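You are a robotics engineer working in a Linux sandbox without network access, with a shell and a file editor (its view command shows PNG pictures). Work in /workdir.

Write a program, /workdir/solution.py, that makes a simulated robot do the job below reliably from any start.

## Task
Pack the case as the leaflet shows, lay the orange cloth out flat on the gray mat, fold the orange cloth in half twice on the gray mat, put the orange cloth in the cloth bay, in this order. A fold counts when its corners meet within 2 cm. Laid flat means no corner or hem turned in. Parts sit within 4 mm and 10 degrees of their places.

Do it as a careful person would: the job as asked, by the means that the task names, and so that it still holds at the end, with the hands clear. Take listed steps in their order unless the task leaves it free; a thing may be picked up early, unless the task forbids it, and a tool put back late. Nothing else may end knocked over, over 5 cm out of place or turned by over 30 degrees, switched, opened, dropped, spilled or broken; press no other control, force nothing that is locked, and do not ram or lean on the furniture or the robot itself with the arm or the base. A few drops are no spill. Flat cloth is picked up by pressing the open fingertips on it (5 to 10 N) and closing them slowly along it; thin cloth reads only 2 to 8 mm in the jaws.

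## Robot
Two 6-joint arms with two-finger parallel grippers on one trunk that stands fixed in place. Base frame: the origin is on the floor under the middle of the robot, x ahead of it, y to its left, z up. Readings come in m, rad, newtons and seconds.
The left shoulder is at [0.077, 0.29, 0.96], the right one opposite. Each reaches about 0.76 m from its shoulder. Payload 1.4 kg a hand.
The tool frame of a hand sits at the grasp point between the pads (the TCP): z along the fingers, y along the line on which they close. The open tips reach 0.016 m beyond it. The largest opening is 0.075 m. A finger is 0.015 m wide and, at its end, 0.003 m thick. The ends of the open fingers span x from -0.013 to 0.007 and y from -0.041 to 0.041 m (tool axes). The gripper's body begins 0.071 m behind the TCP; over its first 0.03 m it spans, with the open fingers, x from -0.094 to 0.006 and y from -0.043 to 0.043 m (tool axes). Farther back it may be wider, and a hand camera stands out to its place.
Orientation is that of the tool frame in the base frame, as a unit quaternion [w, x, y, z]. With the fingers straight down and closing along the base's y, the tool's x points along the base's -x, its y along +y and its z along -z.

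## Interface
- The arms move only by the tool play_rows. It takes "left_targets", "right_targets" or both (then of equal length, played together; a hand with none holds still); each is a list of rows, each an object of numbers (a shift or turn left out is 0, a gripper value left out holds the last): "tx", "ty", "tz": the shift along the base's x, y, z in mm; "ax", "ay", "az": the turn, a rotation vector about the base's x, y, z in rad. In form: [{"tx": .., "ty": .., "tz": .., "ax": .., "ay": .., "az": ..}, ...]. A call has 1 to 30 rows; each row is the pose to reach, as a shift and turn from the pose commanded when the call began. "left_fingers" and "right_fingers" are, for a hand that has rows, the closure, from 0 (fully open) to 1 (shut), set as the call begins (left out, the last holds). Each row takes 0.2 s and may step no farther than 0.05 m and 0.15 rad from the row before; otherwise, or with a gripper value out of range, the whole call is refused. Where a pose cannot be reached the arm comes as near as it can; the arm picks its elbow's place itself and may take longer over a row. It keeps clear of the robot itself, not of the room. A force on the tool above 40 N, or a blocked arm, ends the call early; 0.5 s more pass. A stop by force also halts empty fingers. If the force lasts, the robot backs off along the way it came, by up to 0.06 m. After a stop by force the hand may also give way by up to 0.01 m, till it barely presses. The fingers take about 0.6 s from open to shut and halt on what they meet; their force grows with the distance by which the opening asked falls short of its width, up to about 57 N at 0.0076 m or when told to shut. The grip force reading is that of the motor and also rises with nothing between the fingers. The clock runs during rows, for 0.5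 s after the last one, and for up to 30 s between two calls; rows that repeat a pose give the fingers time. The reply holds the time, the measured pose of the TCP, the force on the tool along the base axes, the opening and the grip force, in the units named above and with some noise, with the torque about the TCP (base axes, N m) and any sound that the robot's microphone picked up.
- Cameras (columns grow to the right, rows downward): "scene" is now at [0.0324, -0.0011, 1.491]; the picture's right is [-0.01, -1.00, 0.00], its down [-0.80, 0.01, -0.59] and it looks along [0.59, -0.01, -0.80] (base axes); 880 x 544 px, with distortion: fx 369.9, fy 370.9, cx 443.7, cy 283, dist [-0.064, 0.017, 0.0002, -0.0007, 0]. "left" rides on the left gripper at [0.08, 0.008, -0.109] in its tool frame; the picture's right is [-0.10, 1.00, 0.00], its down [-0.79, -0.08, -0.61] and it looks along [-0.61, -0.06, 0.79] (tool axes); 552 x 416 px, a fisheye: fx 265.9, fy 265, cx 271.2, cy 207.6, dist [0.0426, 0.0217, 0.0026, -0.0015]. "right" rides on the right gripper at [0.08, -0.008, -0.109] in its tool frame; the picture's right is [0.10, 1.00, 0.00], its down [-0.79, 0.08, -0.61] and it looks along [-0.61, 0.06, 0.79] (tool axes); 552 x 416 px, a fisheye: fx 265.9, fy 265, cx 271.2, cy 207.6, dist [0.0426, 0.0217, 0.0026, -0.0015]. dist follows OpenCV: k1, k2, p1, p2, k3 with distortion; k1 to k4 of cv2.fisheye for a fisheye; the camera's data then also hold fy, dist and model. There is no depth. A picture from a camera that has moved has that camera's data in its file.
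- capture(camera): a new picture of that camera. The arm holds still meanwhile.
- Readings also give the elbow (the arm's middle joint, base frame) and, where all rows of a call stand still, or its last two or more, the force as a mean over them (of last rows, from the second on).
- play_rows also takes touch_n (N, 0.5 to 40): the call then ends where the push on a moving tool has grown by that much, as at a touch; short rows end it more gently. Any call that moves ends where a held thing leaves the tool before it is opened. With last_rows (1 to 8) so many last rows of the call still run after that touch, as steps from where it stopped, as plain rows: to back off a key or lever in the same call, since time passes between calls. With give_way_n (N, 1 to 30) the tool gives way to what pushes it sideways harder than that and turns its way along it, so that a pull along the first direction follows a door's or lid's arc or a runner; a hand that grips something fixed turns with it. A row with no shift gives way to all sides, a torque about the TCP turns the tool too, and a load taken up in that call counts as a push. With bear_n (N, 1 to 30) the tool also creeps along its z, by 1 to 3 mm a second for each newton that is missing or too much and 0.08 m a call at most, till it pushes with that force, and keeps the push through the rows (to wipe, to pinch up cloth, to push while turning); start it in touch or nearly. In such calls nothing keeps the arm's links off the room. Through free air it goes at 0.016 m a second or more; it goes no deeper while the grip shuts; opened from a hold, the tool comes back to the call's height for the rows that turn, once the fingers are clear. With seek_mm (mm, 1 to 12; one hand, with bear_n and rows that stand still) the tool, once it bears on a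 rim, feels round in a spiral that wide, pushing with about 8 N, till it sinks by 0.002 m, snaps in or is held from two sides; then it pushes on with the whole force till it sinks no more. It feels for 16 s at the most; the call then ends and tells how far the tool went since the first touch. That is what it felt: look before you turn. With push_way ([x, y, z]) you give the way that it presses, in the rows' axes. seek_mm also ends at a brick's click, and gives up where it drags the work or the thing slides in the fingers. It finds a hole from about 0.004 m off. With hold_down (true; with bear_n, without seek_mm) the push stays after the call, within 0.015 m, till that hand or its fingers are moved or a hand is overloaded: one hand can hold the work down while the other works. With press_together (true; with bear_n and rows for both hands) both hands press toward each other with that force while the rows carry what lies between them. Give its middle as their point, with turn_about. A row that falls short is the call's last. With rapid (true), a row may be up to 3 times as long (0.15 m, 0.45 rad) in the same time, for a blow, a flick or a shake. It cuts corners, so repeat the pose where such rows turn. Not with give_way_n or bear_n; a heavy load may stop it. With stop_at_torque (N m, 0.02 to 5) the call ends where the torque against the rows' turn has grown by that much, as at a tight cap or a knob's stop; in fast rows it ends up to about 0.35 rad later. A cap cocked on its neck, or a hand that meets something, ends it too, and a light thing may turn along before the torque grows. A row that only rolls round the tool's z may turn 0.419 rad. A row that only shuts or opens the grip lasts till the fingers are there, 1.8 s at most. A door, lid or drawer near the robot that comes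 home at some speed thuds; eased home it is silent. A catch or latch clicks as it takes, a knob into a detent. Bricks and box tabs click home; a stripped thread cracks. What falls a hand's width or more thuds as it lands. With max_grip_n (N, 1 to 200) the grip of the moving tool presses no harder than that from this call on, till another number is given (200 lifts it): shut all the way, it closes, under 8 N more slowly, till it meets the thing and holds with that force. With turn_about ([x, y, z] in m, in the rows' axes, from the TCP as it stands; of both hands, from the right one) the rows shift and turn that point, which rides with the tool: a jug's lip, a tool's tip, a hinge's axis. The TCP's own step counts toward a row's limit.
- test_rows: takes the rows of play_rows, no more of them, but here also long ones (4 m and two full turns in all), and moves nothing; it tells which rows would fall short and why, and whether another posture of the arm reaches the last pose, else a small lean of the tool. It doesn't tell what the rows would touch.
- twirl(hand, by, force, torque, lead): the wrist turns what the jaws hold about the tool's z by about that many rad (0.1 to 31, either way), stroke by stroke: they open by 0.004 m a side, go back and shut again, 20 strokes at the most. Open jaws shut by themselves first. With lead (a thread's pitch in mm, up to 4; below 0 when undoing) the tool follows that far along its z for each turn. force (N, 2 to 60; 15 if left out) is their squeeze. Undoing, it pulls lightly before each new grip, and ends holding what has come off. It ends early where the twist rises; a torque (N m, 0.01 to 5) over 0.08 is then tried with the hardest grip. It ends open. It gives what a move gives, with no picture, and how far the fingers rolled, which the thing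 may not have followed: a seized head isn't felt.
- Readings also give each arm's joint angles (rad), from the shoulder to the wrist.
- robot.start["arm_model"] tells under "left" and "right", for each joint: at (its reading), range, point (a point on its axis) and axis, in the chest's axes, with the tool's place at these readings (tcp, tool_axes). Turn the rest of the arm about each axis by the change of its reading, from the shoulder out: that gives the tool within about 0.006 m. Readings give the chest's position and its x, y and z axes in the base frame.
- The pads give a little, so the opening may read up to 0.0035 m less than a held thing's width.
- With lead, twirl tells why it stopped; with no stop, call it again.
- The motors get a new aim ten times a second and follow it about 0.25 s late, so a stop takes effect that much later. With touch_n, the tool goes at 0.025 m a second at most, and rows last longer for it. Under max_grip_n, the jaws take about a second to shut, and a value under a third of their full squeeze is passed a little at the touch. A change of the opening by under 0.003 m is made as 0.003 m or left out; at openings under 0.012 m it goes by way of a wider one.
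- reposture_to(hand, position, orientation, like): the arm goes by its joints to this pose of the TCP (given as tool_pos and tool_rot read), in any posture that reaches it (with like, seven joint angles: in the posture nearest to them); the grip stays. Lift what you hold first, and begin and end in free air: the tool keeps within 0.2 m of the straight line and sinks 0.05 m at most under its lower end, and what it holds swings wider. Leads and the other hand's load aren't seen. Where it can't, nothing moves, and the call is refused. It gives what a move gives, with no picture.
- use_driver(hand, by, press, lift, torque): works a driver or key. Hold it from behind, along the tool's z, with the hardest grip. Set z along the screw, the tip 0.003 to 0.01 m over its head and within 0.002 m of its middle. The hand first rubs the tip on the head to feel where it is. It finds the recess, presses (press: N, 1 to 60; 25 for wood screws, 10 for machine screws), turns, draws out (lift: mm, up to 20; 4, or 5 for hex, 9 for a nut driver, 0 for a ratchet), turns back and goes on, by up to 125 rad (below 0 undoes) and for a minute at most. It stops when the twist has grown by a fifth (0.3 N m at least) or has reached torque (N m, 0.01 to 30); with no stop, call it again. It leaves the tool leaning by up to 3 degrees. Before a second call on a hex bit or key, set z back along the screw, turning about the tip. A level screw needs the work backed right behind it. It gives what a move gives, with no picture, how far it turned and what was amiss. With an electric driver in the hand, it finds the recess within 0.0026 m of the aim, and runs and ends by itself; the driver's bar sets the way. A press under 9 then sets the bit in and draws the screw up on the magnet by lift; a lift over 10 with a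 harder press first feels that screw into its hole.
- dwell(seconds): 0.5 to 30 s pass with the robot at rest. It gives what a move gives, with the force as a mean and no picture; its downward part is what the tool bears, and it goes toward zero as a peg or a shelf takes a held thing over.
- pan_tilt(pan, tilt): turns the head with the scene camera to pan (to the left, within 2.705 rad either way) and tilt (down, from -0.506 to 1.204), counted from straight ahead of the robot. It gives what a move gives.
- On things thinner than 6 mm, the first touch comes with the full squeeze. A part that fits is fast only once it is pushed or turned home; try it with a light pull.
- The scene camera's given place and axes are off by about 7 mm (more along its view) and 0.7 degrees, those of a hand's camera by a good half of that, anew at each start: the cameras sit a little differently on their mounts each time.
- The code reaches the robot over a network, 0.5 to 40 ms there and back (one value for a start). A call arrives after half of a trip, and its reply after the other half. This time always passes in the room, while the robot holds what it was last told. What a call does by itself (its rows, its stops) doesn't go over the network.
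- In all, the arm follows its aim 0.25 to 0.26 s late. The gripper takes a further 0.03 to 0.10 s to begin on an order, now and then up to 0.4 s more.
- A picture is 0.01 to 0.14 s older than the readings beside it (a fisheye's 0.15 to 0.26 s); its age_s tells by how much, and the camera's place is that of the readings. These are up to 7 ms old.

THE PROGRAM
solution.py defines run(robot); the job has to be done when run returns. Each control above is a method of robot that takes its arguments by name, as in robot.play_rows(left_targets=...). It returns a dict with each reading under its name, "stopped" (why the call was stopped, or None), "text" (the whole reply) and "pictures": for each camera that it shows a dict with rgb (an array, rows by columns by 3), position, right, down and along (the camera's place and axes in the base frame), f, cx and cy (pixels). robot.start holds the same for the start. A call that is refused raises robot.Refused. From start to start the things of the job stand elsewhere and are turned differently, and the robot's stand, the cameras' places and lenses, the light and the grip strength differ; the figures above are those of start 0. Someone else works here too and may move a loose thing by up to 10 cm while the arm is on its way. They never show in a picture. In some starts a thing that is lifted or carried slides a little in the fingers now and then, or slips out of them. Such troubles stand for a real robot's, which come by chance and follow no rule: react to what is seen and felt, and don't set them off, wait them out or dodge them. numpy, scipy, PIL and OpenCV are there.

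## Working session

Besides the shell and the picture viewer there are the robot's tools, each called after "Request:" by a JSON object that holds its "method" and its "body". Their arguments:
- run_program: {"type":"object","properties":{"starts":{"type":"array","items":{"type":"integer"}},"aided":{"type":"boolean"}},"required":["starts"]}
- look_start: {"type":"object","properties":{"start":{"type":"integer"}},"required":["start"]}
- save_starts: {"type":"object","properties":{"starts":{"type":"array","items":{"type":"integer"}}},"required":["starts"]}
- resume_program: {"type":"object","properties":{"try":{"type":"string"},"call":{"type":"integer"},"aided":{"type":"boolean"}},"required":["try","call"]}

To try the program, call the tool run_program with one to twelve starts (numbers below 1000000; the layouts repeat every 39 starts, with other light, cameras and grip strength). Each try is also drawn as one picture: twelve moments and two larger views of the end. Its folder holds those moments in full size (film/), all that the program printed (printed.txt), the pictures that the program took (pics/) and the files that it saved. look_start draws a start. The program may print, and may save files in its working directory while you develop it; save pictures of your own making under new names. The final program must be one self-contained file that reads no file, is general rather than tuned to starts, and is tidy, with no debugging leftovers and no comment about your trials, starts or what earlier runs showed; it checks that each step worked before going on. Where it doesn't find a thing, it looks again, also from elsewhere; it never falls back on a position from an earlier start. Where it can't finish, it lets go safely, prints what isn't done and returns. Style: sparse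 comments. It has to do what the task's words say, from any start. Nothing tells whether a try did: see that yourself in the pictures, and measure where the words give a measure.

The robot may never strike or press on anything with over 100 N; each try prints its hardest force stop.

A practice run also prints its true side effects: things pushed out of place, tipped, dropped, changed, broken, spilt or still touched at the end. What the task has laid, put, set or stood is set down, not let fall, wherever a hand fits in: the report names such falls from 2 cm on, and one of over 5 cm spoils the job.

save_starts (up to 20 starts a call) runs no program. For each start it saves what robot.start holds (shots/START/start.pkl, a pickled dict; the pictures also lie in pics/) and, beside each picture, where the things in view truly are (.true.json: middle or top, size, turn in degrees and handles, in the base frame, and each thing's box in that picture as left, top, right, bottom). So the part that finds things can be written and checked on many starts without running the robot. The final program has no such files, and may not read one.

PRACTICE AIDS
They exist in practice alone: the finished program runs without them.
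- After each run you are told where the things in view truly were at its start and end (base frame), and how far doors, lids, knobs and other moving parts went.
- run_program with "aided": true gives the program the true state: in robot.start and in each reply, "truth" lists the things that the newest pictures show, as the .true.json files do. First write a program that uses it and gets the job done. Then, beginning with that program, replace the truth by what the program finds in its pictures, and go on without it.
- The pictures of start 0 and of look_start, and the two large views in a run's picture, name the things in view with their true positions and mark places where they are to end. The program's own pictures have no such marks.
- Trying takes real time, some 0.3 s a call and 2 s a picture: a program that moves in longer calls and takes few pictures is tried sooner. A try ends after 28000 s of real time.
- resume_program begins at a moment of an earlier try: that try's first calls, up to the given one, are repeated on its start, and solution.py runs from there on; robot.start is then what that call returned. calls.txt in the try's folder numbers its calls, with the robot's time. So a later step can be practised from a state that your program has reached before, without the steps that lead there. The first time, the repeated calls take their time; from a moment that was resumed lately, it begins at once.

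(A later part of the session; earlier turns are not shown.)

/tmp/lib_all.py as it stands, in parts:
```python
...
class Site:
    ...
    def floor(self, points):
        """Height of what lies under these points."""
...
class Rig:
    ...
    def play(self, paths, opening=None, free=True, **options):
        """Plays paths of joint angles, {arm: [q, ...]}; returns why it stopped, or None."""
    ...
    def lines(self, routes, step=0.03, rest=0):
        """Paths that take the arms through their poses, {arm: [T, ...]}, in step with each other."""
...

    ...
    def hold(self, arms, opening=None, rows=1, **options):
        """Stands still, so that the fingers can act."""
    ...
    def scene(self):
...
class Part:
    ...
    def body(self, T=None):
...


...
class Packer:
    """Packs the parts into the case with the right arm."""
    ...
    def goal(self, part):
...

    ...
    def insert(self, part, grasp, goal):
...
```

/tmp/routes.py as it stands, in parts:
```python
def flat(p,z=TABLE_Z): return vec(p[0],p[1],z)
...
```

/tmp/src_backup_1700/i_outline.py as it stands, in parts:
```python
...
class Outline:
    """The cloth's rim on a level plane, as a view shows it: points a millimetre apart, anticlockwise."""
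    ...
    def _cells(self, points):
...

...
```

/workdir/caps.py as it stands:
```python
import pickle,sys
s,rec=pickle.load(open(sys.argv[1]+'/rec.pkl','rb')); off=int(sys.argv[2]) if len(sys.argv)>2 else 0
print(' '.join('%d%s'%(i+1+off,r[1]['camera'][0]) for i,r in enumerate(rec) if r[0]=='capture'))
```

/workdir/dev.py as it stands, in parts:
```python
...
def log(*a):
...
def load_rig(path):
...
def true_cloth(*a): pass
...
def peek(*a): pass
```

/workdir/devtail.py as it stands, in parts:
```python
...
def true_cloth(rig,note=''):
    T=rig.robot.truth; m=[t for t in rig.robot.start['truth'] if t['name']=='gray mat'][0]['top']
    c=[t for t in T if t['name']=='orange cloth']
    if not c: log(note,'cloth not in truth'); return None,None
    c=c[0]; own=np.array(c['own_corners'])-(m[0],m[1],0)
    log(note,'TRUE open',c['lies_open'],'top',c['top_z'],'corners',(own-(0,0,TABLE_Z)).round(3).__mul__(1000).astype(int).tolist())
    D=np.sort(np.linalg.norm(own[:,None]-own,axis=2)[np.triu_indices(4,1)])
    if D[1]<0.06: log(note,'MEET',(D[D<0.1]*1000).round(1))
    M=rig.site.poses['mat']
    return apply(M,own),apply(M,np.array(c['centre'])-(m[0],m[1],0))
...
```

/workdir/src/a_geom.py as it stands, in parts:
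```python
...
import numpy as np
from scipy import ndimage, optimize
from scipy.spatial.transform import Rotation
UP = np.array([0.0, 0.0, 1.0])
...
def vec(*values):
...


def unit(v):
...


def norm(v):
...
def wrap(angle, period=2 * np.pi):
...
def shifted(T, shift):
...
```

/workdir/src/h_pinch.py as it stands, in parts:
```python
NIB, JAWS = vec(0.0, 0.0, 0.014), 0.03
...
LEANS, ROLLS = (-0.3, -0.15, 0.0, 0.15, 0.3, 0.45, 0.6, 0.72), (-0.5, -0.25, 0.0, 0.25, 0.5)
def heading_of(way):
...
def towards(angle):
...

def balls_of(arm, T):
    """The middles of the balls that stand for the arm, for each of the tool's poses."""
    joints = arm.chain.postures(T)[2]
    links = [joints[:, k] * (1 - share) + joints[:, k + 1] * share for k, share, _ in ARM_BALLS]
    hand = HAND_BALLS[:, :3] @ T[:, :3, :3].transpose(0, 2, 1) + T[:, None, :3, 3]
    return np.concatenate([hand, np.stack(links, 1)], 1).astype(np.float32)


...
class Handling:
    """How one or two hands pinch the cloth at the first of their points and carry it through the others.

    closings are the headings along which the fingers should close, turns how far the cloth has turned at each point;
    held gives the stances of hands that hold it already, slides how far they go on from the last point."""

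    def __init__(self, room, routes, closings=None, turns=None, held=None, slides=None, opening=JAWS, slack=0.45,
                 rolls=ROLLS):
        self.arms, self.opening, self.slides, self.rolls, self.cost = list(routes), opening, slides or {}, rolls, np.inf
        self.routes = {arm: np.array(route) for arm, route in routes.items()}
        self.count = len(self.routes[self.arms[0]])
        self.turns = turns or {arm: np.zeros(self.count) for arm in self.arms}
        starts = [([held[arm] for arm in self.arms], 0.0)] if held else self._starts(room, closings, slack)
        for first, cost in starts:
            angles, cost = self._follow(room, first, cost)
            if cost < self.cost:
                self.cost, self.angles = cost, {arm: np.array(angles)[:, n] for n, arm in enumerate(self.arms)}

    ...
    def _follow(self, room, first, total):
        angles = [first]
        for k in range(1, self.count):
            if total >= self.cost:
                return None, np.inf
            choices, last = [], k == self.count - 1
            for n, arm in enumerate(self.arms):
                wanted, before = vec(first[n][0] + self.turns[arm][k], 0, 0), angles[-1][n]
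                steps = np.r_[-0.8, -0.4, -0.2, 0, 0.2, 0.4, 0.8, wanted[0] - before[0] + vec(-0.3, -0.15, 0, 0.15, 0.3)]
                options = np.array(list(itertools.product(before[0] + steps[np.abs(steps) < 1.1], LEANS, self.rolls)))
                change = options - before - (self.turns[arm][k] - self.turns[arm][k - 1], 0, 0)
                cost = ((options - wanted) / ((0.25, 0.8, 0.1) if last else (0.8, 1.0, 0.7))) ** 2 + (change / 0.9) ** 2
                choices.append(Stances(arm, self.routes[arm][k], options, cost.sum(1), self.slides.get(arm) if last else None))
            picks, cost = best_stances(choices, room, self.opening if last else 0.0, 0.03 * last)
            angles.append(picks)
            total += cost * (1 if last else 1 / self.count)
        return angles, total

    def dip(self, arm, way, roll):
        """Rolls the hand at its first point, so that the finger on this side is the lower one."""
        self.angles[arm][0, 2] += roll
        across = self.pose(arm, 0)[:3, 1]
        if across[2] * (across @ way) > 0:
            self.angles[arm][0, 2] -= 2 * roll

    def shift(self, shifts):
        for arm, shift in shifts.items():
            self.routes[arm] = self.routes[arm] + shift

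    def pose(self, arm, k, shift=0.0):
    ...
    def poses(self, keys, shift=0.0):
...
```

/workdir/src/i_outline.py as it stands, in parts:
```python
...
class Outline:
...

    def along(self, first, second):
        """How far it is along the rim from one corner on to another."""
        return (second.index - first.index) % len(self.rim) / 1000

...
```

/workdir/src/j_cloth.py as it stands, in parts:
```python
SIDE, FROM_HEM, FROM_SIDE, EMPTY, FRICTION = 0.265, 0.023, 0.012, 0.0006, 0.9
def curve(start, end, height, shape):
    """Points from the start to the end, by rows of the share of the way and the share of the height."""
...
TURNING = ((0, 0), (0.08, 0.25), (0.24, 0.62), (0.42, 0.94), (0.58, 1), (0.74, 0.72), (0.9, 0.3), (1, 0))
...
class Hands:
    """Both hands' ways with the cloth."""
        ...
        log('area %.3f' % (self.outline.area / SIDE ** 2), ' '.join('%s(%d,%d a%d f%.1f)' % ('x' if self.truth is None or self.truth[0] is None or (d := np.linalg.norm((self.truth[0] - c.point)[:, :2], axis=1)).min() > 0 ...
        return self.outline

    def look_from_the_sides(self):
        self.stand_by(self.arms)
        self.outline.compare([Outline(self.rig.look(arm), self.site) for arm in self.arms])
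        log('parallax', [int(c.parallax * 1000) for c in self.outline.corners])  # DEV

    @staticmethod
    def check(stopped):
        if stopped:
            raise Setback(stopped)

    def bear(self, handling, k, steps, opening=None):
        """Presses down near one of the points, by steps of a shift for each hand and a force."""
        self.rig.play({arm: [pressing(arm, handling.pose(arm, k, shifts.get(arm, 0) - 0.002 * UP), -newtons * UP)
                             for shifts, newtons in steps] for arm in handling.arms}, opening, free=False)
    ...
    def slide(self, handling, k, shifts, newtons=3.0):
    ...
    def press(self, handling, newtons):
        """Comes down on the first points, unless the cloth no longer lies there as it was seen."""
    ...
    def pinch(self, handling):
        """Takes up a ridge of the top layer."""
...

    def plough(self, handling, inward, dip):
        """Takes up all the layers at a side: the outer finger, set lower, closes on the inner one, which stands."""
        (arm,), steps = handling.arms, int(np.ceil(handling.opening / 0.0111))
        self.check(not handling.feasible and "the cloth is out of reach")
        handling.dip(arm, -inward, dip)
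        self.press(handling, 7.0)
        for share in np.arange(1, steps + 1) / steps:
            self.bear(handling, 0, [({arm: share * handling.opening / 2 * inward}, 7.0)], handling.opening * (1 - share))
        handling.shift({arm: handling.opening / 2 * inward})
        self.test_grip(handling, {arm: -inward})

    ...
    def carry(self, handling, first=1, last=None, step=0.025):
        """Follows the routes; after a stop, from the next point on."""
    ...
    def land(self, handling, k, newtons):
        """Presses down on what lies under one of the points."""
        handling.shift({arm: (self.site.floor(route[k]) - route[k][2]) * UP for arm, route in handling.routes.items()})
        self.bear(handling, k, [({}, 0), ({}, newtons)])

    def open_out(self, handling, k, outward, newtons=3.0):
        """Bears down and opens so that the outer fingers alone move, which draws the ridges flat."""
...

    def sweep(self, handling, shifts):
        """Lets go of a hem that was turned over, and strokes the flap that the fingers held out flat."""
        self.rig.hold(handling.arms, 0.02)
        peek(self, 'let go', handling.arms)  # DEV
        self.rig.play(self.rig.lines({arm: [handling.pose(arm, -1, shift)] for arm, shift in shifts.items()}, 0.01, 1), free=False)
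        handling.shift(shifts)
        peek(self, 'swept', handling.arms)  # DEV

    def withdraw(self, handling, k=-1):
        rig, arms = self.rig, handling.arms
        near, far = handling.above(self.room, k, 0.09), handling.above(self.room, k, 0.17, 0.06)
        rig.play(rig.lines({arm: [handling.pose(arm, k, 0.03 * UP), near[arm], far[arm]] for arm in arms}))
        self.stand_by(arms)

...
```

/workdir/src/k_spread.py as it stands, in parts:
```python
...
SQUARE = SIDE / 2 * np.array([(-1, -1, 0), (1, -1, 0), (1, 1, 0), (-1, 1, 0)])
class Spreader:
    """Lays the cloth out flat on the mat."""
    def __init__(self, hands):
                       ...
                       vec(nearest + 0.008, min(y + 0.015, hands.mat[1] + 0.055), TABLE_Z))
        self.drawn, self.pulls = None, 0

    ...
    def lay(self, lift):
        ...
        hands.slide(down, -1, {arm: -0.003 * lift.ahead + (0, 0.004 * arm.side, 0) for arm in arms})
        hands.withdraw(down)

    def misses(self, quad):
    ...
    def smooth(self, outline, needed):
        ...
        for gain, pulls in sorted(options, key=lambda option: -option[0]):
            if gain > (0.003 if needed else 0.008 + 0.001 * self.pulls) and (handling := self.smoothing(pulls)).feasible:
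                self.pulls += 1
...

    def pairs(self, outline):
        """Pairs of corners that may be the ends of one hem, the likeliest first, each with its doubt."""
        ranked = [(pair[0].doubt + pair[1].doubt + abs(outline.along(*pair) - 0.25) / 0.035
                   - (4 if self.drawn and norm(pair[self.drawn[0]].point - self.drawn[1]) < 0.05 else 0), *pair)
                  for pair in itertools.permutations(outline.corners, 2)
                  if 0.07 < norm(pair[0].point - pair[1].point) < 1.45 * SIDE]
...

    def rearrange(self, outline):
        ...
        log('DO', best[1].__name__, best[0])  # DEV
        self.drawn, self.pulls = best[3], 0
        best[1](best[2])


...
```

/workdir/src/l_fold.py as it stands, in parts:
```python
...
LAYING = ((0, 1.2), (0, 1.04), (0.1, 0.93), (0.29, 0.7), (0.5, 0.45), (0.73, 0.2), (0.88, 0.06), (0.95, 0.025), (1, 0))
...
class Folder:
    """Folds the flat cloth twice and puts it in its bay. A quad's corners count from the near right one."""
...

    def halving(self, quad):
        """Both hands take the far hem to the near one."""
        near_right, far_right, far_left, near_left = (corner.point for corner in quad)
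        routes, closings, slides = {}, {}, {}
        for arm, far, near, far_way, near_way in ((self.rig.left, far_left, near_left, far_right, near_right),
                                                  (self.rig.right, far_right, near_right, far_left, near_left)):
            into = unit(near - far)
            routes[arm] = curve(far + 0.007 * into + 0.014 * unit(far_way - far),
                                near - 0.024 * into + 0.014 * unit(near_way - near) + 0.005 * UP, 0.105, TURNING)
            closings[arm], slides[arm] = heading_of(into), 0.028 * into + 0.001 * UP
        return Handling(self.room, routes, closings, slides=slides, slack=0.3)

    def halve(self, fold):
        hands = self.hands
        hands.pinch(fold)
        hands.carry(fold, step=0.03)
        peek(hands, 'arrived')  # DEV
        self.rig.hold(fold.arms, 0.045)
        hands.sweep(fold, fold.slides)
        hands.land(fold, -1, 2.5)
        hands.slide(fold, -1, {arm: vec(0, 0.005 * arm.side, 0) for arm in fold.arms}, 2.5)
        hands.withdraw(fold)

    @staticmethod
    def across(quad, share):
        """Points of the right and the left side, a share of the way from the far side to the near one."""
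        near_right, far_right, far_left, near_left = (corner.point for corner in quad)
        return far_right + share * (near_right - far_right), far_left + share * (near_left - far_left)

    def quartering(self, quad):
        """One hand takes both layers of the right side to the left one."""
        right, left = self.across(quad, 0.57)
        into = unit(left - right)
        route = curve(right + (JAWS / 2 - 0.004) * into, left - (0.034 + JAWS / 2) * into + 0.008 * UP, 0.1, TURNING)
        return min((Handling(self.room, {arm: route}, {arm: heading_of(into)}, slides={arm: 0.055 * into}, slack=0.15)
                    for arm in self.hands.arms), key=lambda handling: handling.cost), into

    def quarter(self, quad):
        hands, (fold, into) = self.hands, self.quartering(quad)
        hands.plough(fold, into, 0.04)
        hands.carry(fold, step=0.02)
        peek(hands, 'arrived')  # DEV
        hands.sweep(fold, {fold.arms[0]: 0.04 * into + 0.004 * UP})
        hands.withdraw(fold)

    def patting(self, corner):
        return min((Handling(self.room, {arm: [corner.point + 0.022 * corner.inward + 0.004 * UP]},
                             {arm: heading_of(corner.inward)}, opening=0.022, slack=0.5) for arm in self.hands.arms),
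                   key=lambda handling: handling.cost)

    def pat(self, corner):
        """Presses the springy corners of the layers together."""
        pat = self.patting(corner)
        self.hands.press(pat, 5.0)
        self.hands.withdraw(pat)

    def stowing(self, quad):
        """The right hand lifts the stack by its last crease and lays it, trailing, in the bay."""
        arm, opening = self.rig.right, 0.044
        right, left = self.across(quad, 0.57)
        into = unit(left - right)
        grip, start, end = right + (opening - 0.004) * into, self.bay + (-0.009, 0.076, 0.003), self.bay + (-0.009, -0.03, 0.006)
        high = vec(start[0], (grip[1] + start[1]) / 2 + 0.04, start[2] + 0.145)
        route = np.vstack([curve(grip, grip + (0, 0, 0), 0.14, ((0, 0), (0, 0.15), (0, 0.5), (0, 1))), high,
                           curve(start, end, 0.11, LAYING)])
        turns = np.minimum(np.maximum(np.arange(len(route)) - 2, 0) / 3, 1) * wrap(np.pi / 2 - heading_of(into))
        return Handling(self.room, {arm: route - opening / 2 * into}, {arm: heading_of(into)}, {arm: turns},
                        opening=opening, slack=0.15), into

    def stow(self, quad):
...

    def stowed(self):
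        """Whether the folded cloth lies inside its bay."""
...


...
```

View /workdir/v/a.png

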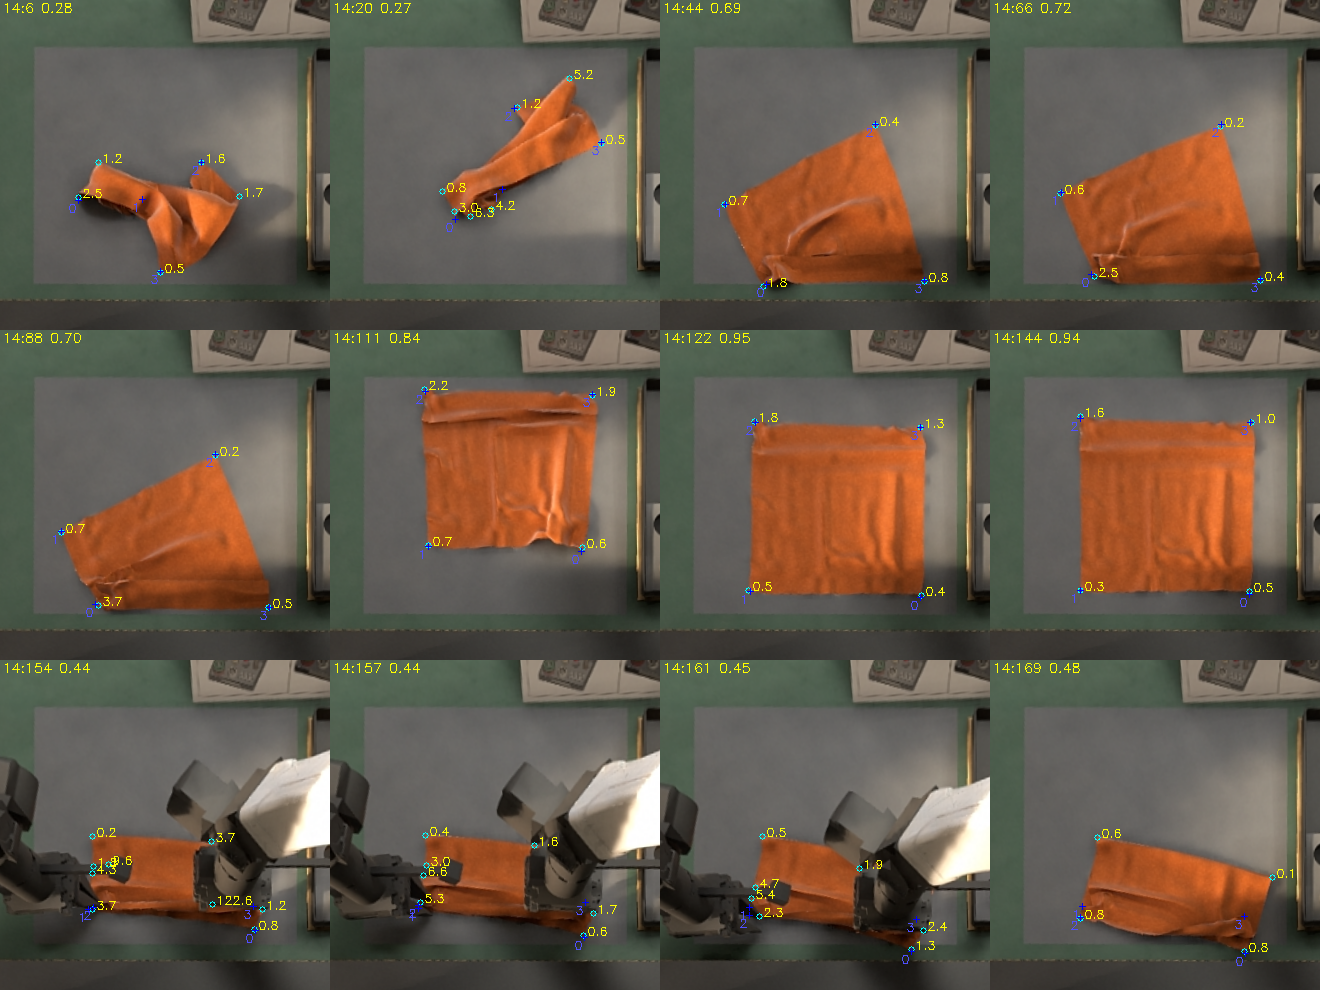

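```bash
cd /workdir && for s in 7 8 19; do echo == $s; n=$(grep -n "checkpoint flat" runs/033_start$s/log.txt | cut -d: -f1); tail -n +$((n-4)) runs/033_start$s/log.txt | grep -E "TRUE|\] press|shut|carried|STOP|slid" | sed 's/  */ /g; s/TRUE open//; s/00 top/ top/; s/corners//; s/, /,/g' | cut -c1-150; done
```

```text
== 7
[88 181s] slid right [ 7. -3. -1.] [ 6. -5. 0.] [-1.2 -1.3 4.4]
[92 188s]  0.98 top 0.7460  [[125,149,2],[131,-117,1],[-128,-133,1],[-135,132,1]]
[92 188s] press [('left',[116,135],[-1.49,0.0,0.0],[-1.49,0.15,0.0]),('right',[125,-102],[1.64,0.3,0.0],[1.64,0.15,0.0])] cost 0.3077
[100 202s] shut left 0.0017 57.4000
[100 202s] shut right 0.0016 57.0000
[101 206s] carried left 0.0017 56.7000 miss [-0. 1. -0.7] F [ 2.6 -3.1 -1.6]
[101 206s] carried right 0.0016 57.1000 miss [-1.1 -0.1 -0.1] F [-2.4 -1.6 0.9]
[102 206s] arrived  0.48 top 0.7570  [[-112,134,3],[-105,-127,7],[-129,-129,1],[-127,137,2]]
[105 208s] let go  0.48 top 0.7570  [[-114,134,10],[-110,-125,17],[-129,-129,1],[-126,137,2]]
[109 210s] swept  0.48 top 0.7540  [[-136,134,8],[-129,-125,7],[-130,-129,1],[-126,137,1]]
[113 212s] slid left [-1. 4. 1.] [0. 5. 0.] [-0.3 1.2 2.6]
[113 212s] slid right [-1. -4. -1.] [ 0. -5. 0.] [ 2. 0.2 -0.1]
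[117 218s]  0.50 top 0.7540  [[-134,139,10],[-125,-127,12],[-129,-129,1],[-125,140,1]]
[117 218s] press [('left',[-72,-118],[0.02,0.0,-0.04],[0.02,0.0,0.0])] cost 0.0000
[127 238s] shut left 0.0023 57.4000
[128 242s] carried left 0.0023 57.5000 miss [-2.8 1.8 -0.6] F [-0.6 -1.6 2.2]
[129 242s] arrived  0.25 top 0.7760  [[-136,135,9],[-117,89,24],[-118,78,12],[-126,135,1]]
[131 248s] let go  0.26 top 0.7750  [[-137,135,7],[-128,129,21],[-131,121,25],[-126,135,1]]
[134 250s] swept  0.26 top 0.7640  [[-137,135,7],[-129,135,11],[-129,128,21],[-126,135,1]]
[139 257s]  0.26 top 0.7640  [[-137,135,7],[-129,135,11],[-129,128,21],[-126,135,1]]
[139 257s] press [('left',[-118,119],[0.77,0.0,0.0],[0.77,0.0,0.0])] cost 0.0000
[148 275s]  0.26 top 0.7640  [[-137,135,6],[-130,136,6],[-130,130,15],[-126,135,1]]
[148 275s] press [('right',[-73,21],[0.04,0.0,-0.07],[0.0,0.0,0.0])] cost 0.0546
[159 299s] shut right 0.0027 17.2000
[161 309s] carried right 0.0027 17.3000 miss [1.4 1.7 1.5] F [-3.5 -0.4 1. ]
[162 309s] arrived  0.24 top 0.7820  [[-6,-238,20],[-2,-249,20],[-15,-271,23],[7,-235,15]]
[170 325s] bay  0.27 top 0.7730  [[-6,-232,20],[-2,-243,21],[-18,-269,23],[6,-229,14]]
== 8
[145 298s] slid right [-4. 2. 1.] [-10. 1. 0.] [2.6 6.3 1.3]
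[149 304s]  0.98 top 0.7470  [[166,78,1],[151,-188,1],[-110,-173,2],[-93,90,1]]
[149 304s] press [('left',[155,65],[-1.61,0.0,0.0],[-1.61,0.45,0.0]),('right',[142,-174],[1.51,0.3,0.0],[1.36,-0.15,0.0])] cost 1.7059
[157 319s] shut left 0.0017 53.9000
[157 319s] shut right 0.0012 54.4000
[158 323s] carried left 0.0017 53.7000 miss [-2.2 -0.2 -1.5] F [ 0.4 -0.3 2.2]
[158 323s] carried right 0.0012 53.7000 miss [-0.9 0.7 -0.2] F [-1.8 -4.3 1.8]
[159 323s] arrived  0.50 top 0.7630  [[-72,85,2],[-83,-155,12],[-115,-174,3],[-89,90,3]]
[162 326s] let go  0.50 top 0.7560  [[-77,84,16],[-102,-162,2],[-117,-174,3],[-88,90,3]]
[166 327s] swept  0.51 top 0.7520  [[-93,87,7],[-125,-163,1],[-139,-171,3],[-85,90,1]]
[170 330s] slid left [2. 3. 0.] [0. 5. 0.] [-2.8 0.6 9.6]
[170 330s] slid right [-1. -9. 0.] [ 0. -5. 0.] [1.1 2.6 2.1]
[174 336s]  0.49 top 0.7530  [[-92,84,11],[-129,-166,2],[-140,-172,3],[-88,87,1]]
[174 336s] press [('left',[-82,-173],[-0.19,-0.15,-0.04],[-0.19,0.0,0.0])] cost 0.0724
[184 357s] shut left 0.0031 12.3000
[185 361s] carried left 0.0030 13.2000 miss [-0.4 -0.5 0.5] F [ 3.2 -1.9 -0.6]
[186 361s] arrived  0.25 top 0.7690  [[-92,81,11],[-87,26,27],[-73,21,25],[-90,84,2]]
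[188 362s] let go  0.25 top 0.7740  [[-92,81,11],[-90,59,34],[-80,61,33],[-90,84,2]]
[191 364s] swept  0.25 top 0.7630  [[-93,81,10],[-89,73,23],[-83,75,19],[-90,84,1]]
[196 370s]  0.25 top 0.7630  [[-93,81,10],[-89,73,23],[-83,75,19],[-90,84,1]]
[196 370s] press [('left',[-76,64],[0.61,0.0,0.0],[0.61,0.0,0.0])] cost 0.0000
[205 387s]  0.25 top 0.7610  [[-94,81,9],[-90,77,8],[-86,77,9],[-90,84,1]]
[205 387s] press [('right',[-56,-36],[-0.19,0.0,-0.07],[0.0,0.0,0.0])] cost 0.2718
[216 410s] shut right 0.0046 14.5000
[222 419s]  0.24 top 0.7640  [[-96,86,9],[-94,80,8],[-93,76,10],[-93,89,1]]
 if self.folds: log('BADFOLD',self.folds); DEVSTOP() # DEV
 File "solution.py",line 2643,in DEVSTOP
 def DEVSTOP(): raise DevStop()
== 19
[79 161s] slid right [-2. -1. -1.] [-5. -0. 0.] [-0.3 1.5 -0.4]
[83 169s]  0.97 top 0.7470  [[105,87,1],[111,-177,1],[-146,-195,1],[-152,69,1]]
[83 169s] press [('left',[98,72],[1.65,0.0,0.0],[1.65,-0.15,0.0]),('right',[103,-163],[1.64,0.6,0.0],[1.64,0.15,0.0])] cost 0.6854
[91 188s] shut left 0.0017 50.5000
[91 188s] shut right 0.0022 8.1000
[92 192s] carried left 0.0017 50.0000 miss [-2.1 0.9 -1.2] F [1.4 0.8 2.2]
[92 192s] carried right 0.0022 7.9000 miss [ 1.6 1.7 -1.5] F [ 0.1 -0.4 2.8]
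[93 192s] arrived  0.47 top 0.7610  [[-134,71,3],[-120,-187,11],[-156,-194,1],[-141,69,2]]
[96 194s] let go  0.49 top 0.7640  [[-137,69,12],[-117,-182,24],[-156,-195,1],[-140,69,1]]
[99 195s] STOP stopped in row 2 (right hand): the held thing left the tool; the commanded pose is now the measured one
[100 195s] swept  0.49 top 0.7650  [[-146,69,14],[-138,-187,25],[-164,-195,1],[-141,68,2]]
[104 199s] slid left [ 6. -0. 1.] [0. 5. 0.] [ 0.3 -0.1 3.5]
[104 199s] slid right [-0. -5. -1.] [ 0. -5. 0.] [ 1.8 1.2 -0.6]
[108 209s]  0.50 top 0.7530  [[-152,68,12],[-167,-195,12],[-175,-197,1],[-143,68,1]]
[108 209s] press [('right',[-118,-189],[2.9,-0.3,0.04],[2.9,-0.15,0.25])] cost 7.8804
[118 228s] shut right 0.0028 12.0000
[119 233s] carried right 0.0028 11.9000 miss [-0.1 0.7 -0.9] F [ 1.8 5.4 -0.5]
[120 233s] arrived  0.25 top 0.7790  [[-154,70,8],[-147,32,24],[-145,11,11],[-138,69,2]]
[122 234s] let go  0.25 top 0.7750  [[-153,68,8],[-150,25,22],[-149,10,11],[-139,68,2]]
[125 236s] swept  0.25 top 0.7690  [[-154,68,8],[-147,70,8],[-149,52,29],[-139,68,2]]
[130 243s]  0.25 top 0.7690  [[-154,68,8],[-147,70,8],[-149,52,29],[-139,68,2]]
[130 243s] press [('left',[-137,48],[0.57,0.0,0.0],[0.57,0.0,0.0])] cost 0.0000
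[140 265s]  0.26 top 0.7640  [[-156,68,6],[-150,71,6],[-152,60,21],[-139,68,1]]
[140 265s] press [('right',[-107,-48],[-0.1,0.0,-0.07],[0.0,0.0,0.0])] cost 0.0779
[149 287s] STOP stopped in row 1 (right hand): the held thing left the tool; the commanded pose is now the measured one
[151 289s] shut right 0.0028 11.8000
[153 299s] carried right 0.0028 12.0000 miss [2.1 1.9 5.3] F [-3.9 -1. -0.7]
[154 299s] arrived  0.23 top 0.7870  [[-8,-249,22],[7,-242,16],[2,-257,31],[7,-245,15]]
[162 316s] bay  0.25 top 0.7800  [[-4,-240,22],[10,-234,16],[4,-250,31],[10,-238,15]]
```

```bash
cd /workdir && python3 caps.py runs/033_start7 | tr ' ' '\n' | tail -22 | tr '\n' ' '; python3 - <<'E'
import pickle,cv2,numpy as np
ims=[]
for run,calls in (('033_start7',(139,148,154,162,170)),('033_start19',(130,140,146,154,162))):
    st,rec=pickle.load(open(f'/workdir/runs/{run}/rec.pkl','rb'))
    for c in calls:
        for k in range(c-1,c-4,-1):
            p=rec[k][2].get('pictures') or {}
            if p:
                n,v=list(p.items())[0]; im=v['rgb'][...,::-1]
                if n=='scene':
                    b,g,r=[im[...,i].astype(int) for i in range(3)]; m=((r>g*1.5)&(g>b*1.5)&(r>120)).astype(np.uint8)
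                    nn,l,s,cen=cv2.connectedComponentsWithStats(m); j=1+np.argmax(s[1:,4]); x,y=map(int,cen[j]); im=cv2.resize(im[y-55:y+55,x-55:x+55],(330,330),interpolation=cv2.INTER_CUBIC)
                else: im=cv2.resize(im[:,68:484],(330,330))
                im=im.copy(); cv2.putText(im,f'{run[4:]}:{k+1}',(4,14),0,.5,(0,255,255)); ims.append(im); break
        else: ims.append(np.zeros((330,330,3),np.uint8))
cv2.imwrite('/workdir/v/a.png',np.vstack([np.hstack(ims[i:i+5]) for i in (0,5)]))
E
```

```text
95l 96r 102s 105s 106l 107r 109s 110l 111r 117s 121l 129s 131s 132l 134s 135l 139s 142l 148s 152r 162s 170s 
```

View /workdir/v/a.png

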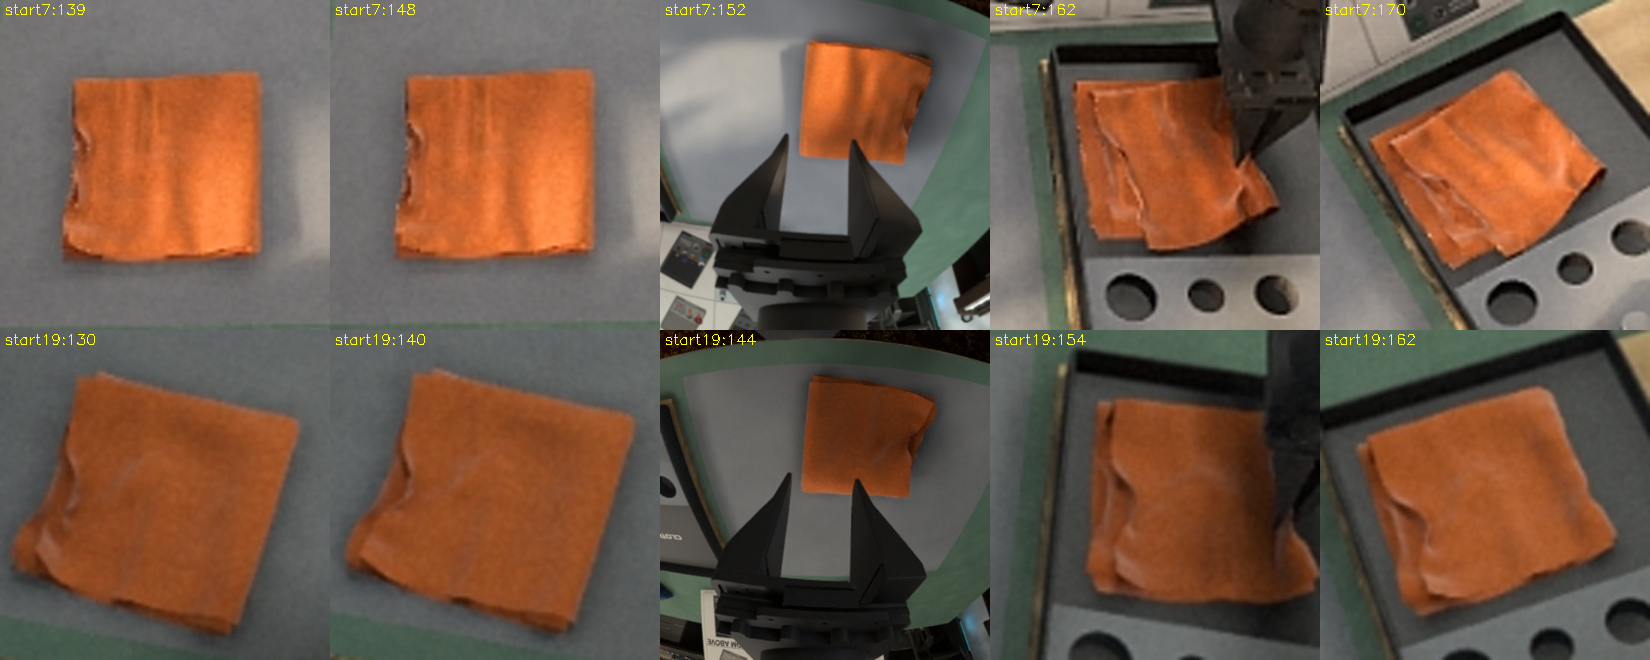

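```bash
cd /workdir && python3 - <<'E'
def edit(p,*pairs):
    s=open(p).read()
    for a,b in pairs:
        assert a in s,(p,a[:60]); s=s.replace(a,b,1)
    open(p,'w').write(s)
def between(p,a,b,new):
    s=open(p).read(); i=s.index(a); j=s.index(b,i) if b else len(s); open(p,'w').write(s[:i]+new+s[j:])
open('/workdir/ed.py','w').write('''def edit(p,*pairs):
    p='/workdir/src/'+p; s=open(p).read()
    for a,b in pairs:
        assert a in s,(p,a[:60]); s=s.replace(a,b,1)
    open(p,'w').write(s)
def between(p,a,b,new):
    p='/workdir/src/'+p; s=open(p).read(); i=s.index(a); j=s.index(b,i) if b else len(s); open(p,'w').write(s[:i]+new+s[j:])
''')
E
python3 - <<'E'
import sys; sys.path.insert(0,'/workdir')
from ed import *
edit('h_pinch.py',
('''    held gives the stances of hands that hold it already, slides how far they go on from the last point."""''',
 '''    held gives the stances of hands that hold it already, slides how far they go on from the last point, and with
    heeled the finger that trails in this slide is the lower one."""'''),
('''                 rolls=ROLLS):
        self.arms, self.opening, self.slides, self.rolls, self.cost = list(routes), opening, slides or {}, rolls, np.inf
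''','''                 rolls=ROLLS, heeled=False):
        self.arms, self.opening, self.slides, self.cost = list(routes), opening, slides or {}, np.inf
        self.rolls, self.heeled = rolls, heeled
'''),
('''                steps = np.r_[-0.8''','''                if last and self.heeled:
                    wanted[2] = 0.25 * lowering(wanted[0], -self.slides[arm])
                steps = np.r_[-0.8'''),
('''def balls_of(''','''def lowering(yaw, way):
    """The sign of the roll that lowers the finger on this side."""
    return np.sign(towards(yaw + np.pi / 2) @ way)


def balls_of('''))
between('h_pinch.py','    def dip(','    def shift(','')
edit('j_cloth.py',
('''    def plough(self, handling, inward, dip):
        """Takes up all the layers at a side: the outer finger, set lower, closes on the inner one, which stands."""''',
'''    def plough(self, handling, inward, dip):
        """Takes up all the layers at a side: the outer finger, set lower, closes on the inner one at the first point."""'''),
('''        handling.dip(arm, -inward, dip)
''','''        handling.angles[arm][0, 2] += dip * lowering(handling.angles[arm][0, 0], -inward)
        handling.shift({arm: -handling.opening / 2 * inward})
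'''),
('''        """Presses down on what lies under one of the points."""
        handling.shift({arm: (self.site.floor(route[k]) - route[k][2]) * UP for arm, route in handling.routes.items()})
''','''        """Presses down on what lies under one of the points."""
        handling.shift({arm: (self.site.floor(route[k]) + arm.width / 2 * abs(np.sin(handling.angles[arm][k, 2]))
                              - route[k][2]) * UP for arm, route in handling.routes.items()})
'''))
between('j_cloth.py','    def sweep(','    def withdraw(','''    def sweep(self, handling, newtons):
        """Lets go of a hem that was turned over, strokes out the flap that the fingers held, and presses it flat."""
        self.rig.hold(handling.arms, JAWS)
        peek(self, 'let go', handling.arms)  # DEV
        handling.shift(handling.slides)
        self.carry(handling, handling.count - 1, step=0.01)
        peek(self, 'swept', handling.arms)  # DEV
        self.land(handling, -1, newtons)

''')
edit('k_spread.py',
("self.drawn, self.pulls = None, 0","self.drawn, self.held, self.pulls = None, [], 0"),
("        hands.withdraw(down)\n","        self.held = [route[-1] for route in down.routes.values()]\n        hands.withdraw(down)\n"),
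("0.008 + 0.001 * self.pulls","0.009 + 0.0015 * self.pulls"),
('''        ranked = [(pair[0].doubt + pair[1].doubt + abs(outline.along(*pair) - 0.25) / 0.035
''','''        ranked = [(pair[0].doubt + pair[1].doubt + abs(outline.along(*pair) - 0.25) / 0.035
                   + 2 * all(any(norm(corner.point - point) < 0.05 for point in self.held) for corner in pair)
'''),
("self.drawn, self.pulls = best[3], 0","self.drawn, self.held, self.pulls = best[3], [], 0"))
between('l_fold.py','    def halving(','    @staticmethod','''    def halving(self, quad):
        """Both hands take the far hem to the near one."""
        near_right, far_right, far_left, near_left = (corner.point for corner in quad)
        routes, closings, slides = {}, {}, {}
        for arm, far, near, far_way, near_way in ((self.rig.left, far_left, near_left, far_right, near_right),
                                                  (self.rig.right, far_right, near_right, far_left, near_left)):
            into = unit(near - far)
            routes[arm] = curve(far + 0.007 * into + 0.014 * unit(far_way - far),
                                near - 0.024 * into + 0.014 * unit(near_way - near) + 0.009 * UP, 0.1, TURNING)
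            closings[arm], slides[arm] = heading_of(into), 0.033 * into
        return Handling(self.room, routes, closings, slides=slides, slack=0.3, heeled=True)

    def creep(self, fold):
        """How far the near hem has crept ahead at each hand since the cloth lay flat."""
        ends, before = [route[-1] for route in fold.routes.values()], self.hands.outline
        ys = np.linspace(ends[0][1], ends[1][1], 48)[6:-6]
        moved = Outline(self.rig.scene(), self.hands.site).near_edge(ys) - before.near_edge(ys)
        true_cloth(self.rig, 'creep')  # DEV
        log('   creep', (moved * 1000).round())  # DEV
        seen = np.abs(moved) < 0.03
        if seen.sum() < 12:
            return {}
        slope, offset, *_ = stats.theilslopes(moved[seen], ys[seen], method="joint")
        log('   creep', [round((offset + slope * end[1]) * 1000) for end in ends])  # DEV
        return {arm: vec(np.clip(offset + slope * end[1], -0.02, 0.02), 0, 0) for arm, end in zip(fold.arms, ends)}

    def halve(self, fold):
        hands = self.hands
        hands.pinch(fold)
        hands.carry(fold, 1, fold.count - 2, 0.03)
        fold.shift(self.creep(fold))
        hands.carry(fold, fold.count - 1, step=0.02)
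        peek(hands, 'arrived')  # DEV
        hands.sweep(fold, 2.5)
        hands.slide(fold, -1, {arm: vec(0, 0.004 * arm.side, 0) for arm in fold.arms}, 2.5)
        hands.withdraw(fold)

''')
between('l_fold.py','    def quartering(','    def stowed(','''    def quartering(self, quad):
        """One hand takes both layers of the right side to the left one."""
        right, left = self.across(quad, 0.57)
        into = unit(left - right)
        route = curve(right + (JAWS - 0.004) * into, left - 0.032 * into + 0.012 * UP, 0.095, TURNING)
        return min((Handling(self.room, {arm: route}, {arm: heading_of(into)}, slides={arm: 0.041 * into + 0.002 * UP},
                             slack=0.15, heeled=True) for arm in self.hands.arms), key=lambda handling: handling.cost), into

    def quarter(self, quad):
        hands, (fold, into) = self.hands, self.quartering(quad)
        hands.plough(fold, into, 0.04)
        hands.carry(fold, step=0.02)
        peek(hands, 'arrived')  # DEV
        hands.sweep(fold, 2.5)
        hands.withdraw(fold)

    def patting(self, corner):
        aside = 0.02 * np.cross(corner.inward, UP)
        route = corner.point + 0.004 * UP + np.array([0.04 * corner.inward + aside, 0.04 * corner.inward - aside,
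                                                      0.022 * corner.inward])
        return min((Handling(self.room, {arm: route}, {arm: heading_of(corner.inward)}, opening=0.022, slack=0.5, rolls=(0,))
                    for arm in self.hands.arms), key=lambda handling: handling.cost)

    def pat(self, corner):
        """Presses the springy corners of the layers together."""
        hands, pat = self.hands, self.patting(corner)
        hands.press(pat, 5.0)
        for k in range(1, pat.count):
            self.rig.play(self.rig.lines({arm: [pat.pose(arm, k - 1, 0.028 * UP), pat.pose(arm, k, 0.028 * UP), pat.pose(arm, k, 0.005 * UP)]
                                          for arm in pat.arms}, 0.02), free=False)
            hands.bear(pat, k, [({}, 0.0), ({}, 5.0), ({}, 5.0)])
        hands.withdraw(pat)

    def stowing(self, quad):
        """The right hand lifts the stack by its last crease and lays it, trailing, in the bay."""
        arm = self.rig.right
        right, left = self.across(quad, 0.6)
        into = unit(left - right)
        grip, start, end = right + 0.035 * into, self.bay + (-0.012, 0.074, 0.003), self.bay + (-0.012, -0.038, 0.006)
        high = vec(start[0], (grip[1] + start[1]) / 2 + 0.04, start[2] + 0.15)
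        route = np.vstack([curve(grip, grip + 0.015 * into, 0.145, ((0, 0), (0, 0.15), (0.6, 0.5), (1, 1))), high,
                           curve(start, end, 0.113, LAYING)])
        turns = np.clip((np.arange(len(route)) - 2) / 3, 0, 1) * wrap(np.pi / 2 - heading_of(into))
        return Handling(self.room, {arm: route}, {arm: heading_of(into)}, {arm: turns}, opening=0.04, slack=0.15), into

    def stow(self, quad):
        hands, (stow, into) = self.hands, self.stowing(quad)
        hands.plough(stow, into, 0.02)
        hands.carry(stow, step=0.02)
        peek(hands, 'arrived')  # DEV
        hands.open_out(stow, -1, {self.rig.right: vec(0, -1, 0)})
        hands.withdraw(stow)

''')
edit('i_outline.py',('''    def along(self, first''','''    def near_edge(self, ys):
        """How far ahead the cloth begins at each of these places."""
        return self.xs[np.argmax(self.orange[:, self._cells(np.c_[ys, ys])[1]], 0)]

    def along(self, first'''))
edit('a_geom.py',("from scipy import ndimage, optimize","from scipy import ndimage, optimize, stats"))
E
cat > /tmp/t3.py <<'E'
from dev import *
from types import SimpleNamespace as NS
def quad_of(pts):
    pts=np.array(pts); m=pts.mean(0)
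    return [NS(point=p,inward=unit(unit(pts[k-1]-p)+unit(pts[(k+1)%4]-p))) for k,p in enumerate(pts)]
mats=[(0.345,-0.01),(0.345,0.19),(0.395,0.09),(0.395,0.19),(0.445,0.14)]
def T(f,*a):
    t=time.time(); r=f(*a); h=r[0] if isinstance(r,tuple) else r
    return '%.1f%s(%.0fs)%s'%(h.cost,h.arms[0].name[0] if len(h.arms)==1 else '',time.time()-t,[h.angles[a][-1,2].round(2).item() for a in h.arms] if h.feasible else '')
for s in (7,):
  for mx,my in mats:
    rig,views,d=load_rig('runs/032_start%d/cp_smooth.pkl'%s); M=rig.site.poses['mat']; sh=vec(mx,my,0)-M[:3,3]*(1,1,0)
    for k in rig.site.poses: rig.site.poses[k]=shifted(rig.site.poses[k],sh)
    P=Packer(rig); bodies=[p.body(P.goal(p))[::3] for p in P.parts]
    H=Hands(rig,bodies); S=Spreader(H); F=Folder(H); out=[]
    for mid in (S.bounds[0]-(0.01,0.01,0),S.bounds[1]+(0.005,0.01,0)):
        q=mid+SQUARE; q2=q.copy(); q2[[1,2],0]-=SIDE/2; q3=q2.copy(); q3[[0,1],1]+=SIDE/2
        out.append('h %s q %s p %s s %s'%(T(F.halving,quad_of(q)),T(F.quartering,quad_of(q2)),T(F.patting,quad_of(q3)[3]),T(F.stowing,quad_of(q3))))
    print(s,mx,my,' | '.join(out))
E
./py.sh /tmp/t3.py; python3 -c "import scipy; print(scipy.__version__)"
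```

```text
7 0.345 -0.01 h 0.3(2s)[0.25, -0.25] q 0.1l(0s)[-0.25] p 0.1l(0s)[0.0] s 0.1r(0s)[0.0] | h 0.7(2s)[0.25, -0.25] q 0.1l(0s)[-0.25] p 0.0l(0s)[0.0] s 0.0r(0s)[0.0]
7 0.345 0.19 h 0.3(1s)[-0.25, -0.25] q 0.1l(0s)[-0.25] p 0.1l(0s)[0.0] s 10.5r(0s)[0.0] | h 1.1(2s)[-0.25, -0.25] q 0.1l(0s)[-0.25] p 0.0l(0s)[0.0] s infr(0s)
7 0.395 0.09 h 0.3(3s)[0.25, -0.25] q 0.1l(0s)[-0.25] p 0.1l(0s)[0.0] s 0.1r(0s)[0.0] | h 0.4(2s)[-0.25, -0.25] q 0.1l(0s)[-0.25] p 0.0l(0s)[0.0] s 0.1r(0s)[0.0]
7 0.395 0.19 h 0.3(1s)[-0.25, -0.25] q 0.1l(0s)[-0.25] p 0.1l(0s)[0.0] s 11.6r(0s)[0.0] | h 0.7(3s)[-0.25, -0.25] q 0.1l(0s)[-0.25] p 0.0l(0s)[0.0] s infr(0s)
7 0.445 0.14 h 0.5(4s)[-0.25, -0.25] q 0.1l(0s)[-0.25] p 0.0l(0s)[0.0] s 0.1r(0s)[0.0] | h 0.8(3s)[-0.25, -0.25] q 0.1l(0s)[-0.25] p 0.0l(0s)[0.0] s 0.3r(0s)[0.0]
1.16.1
```

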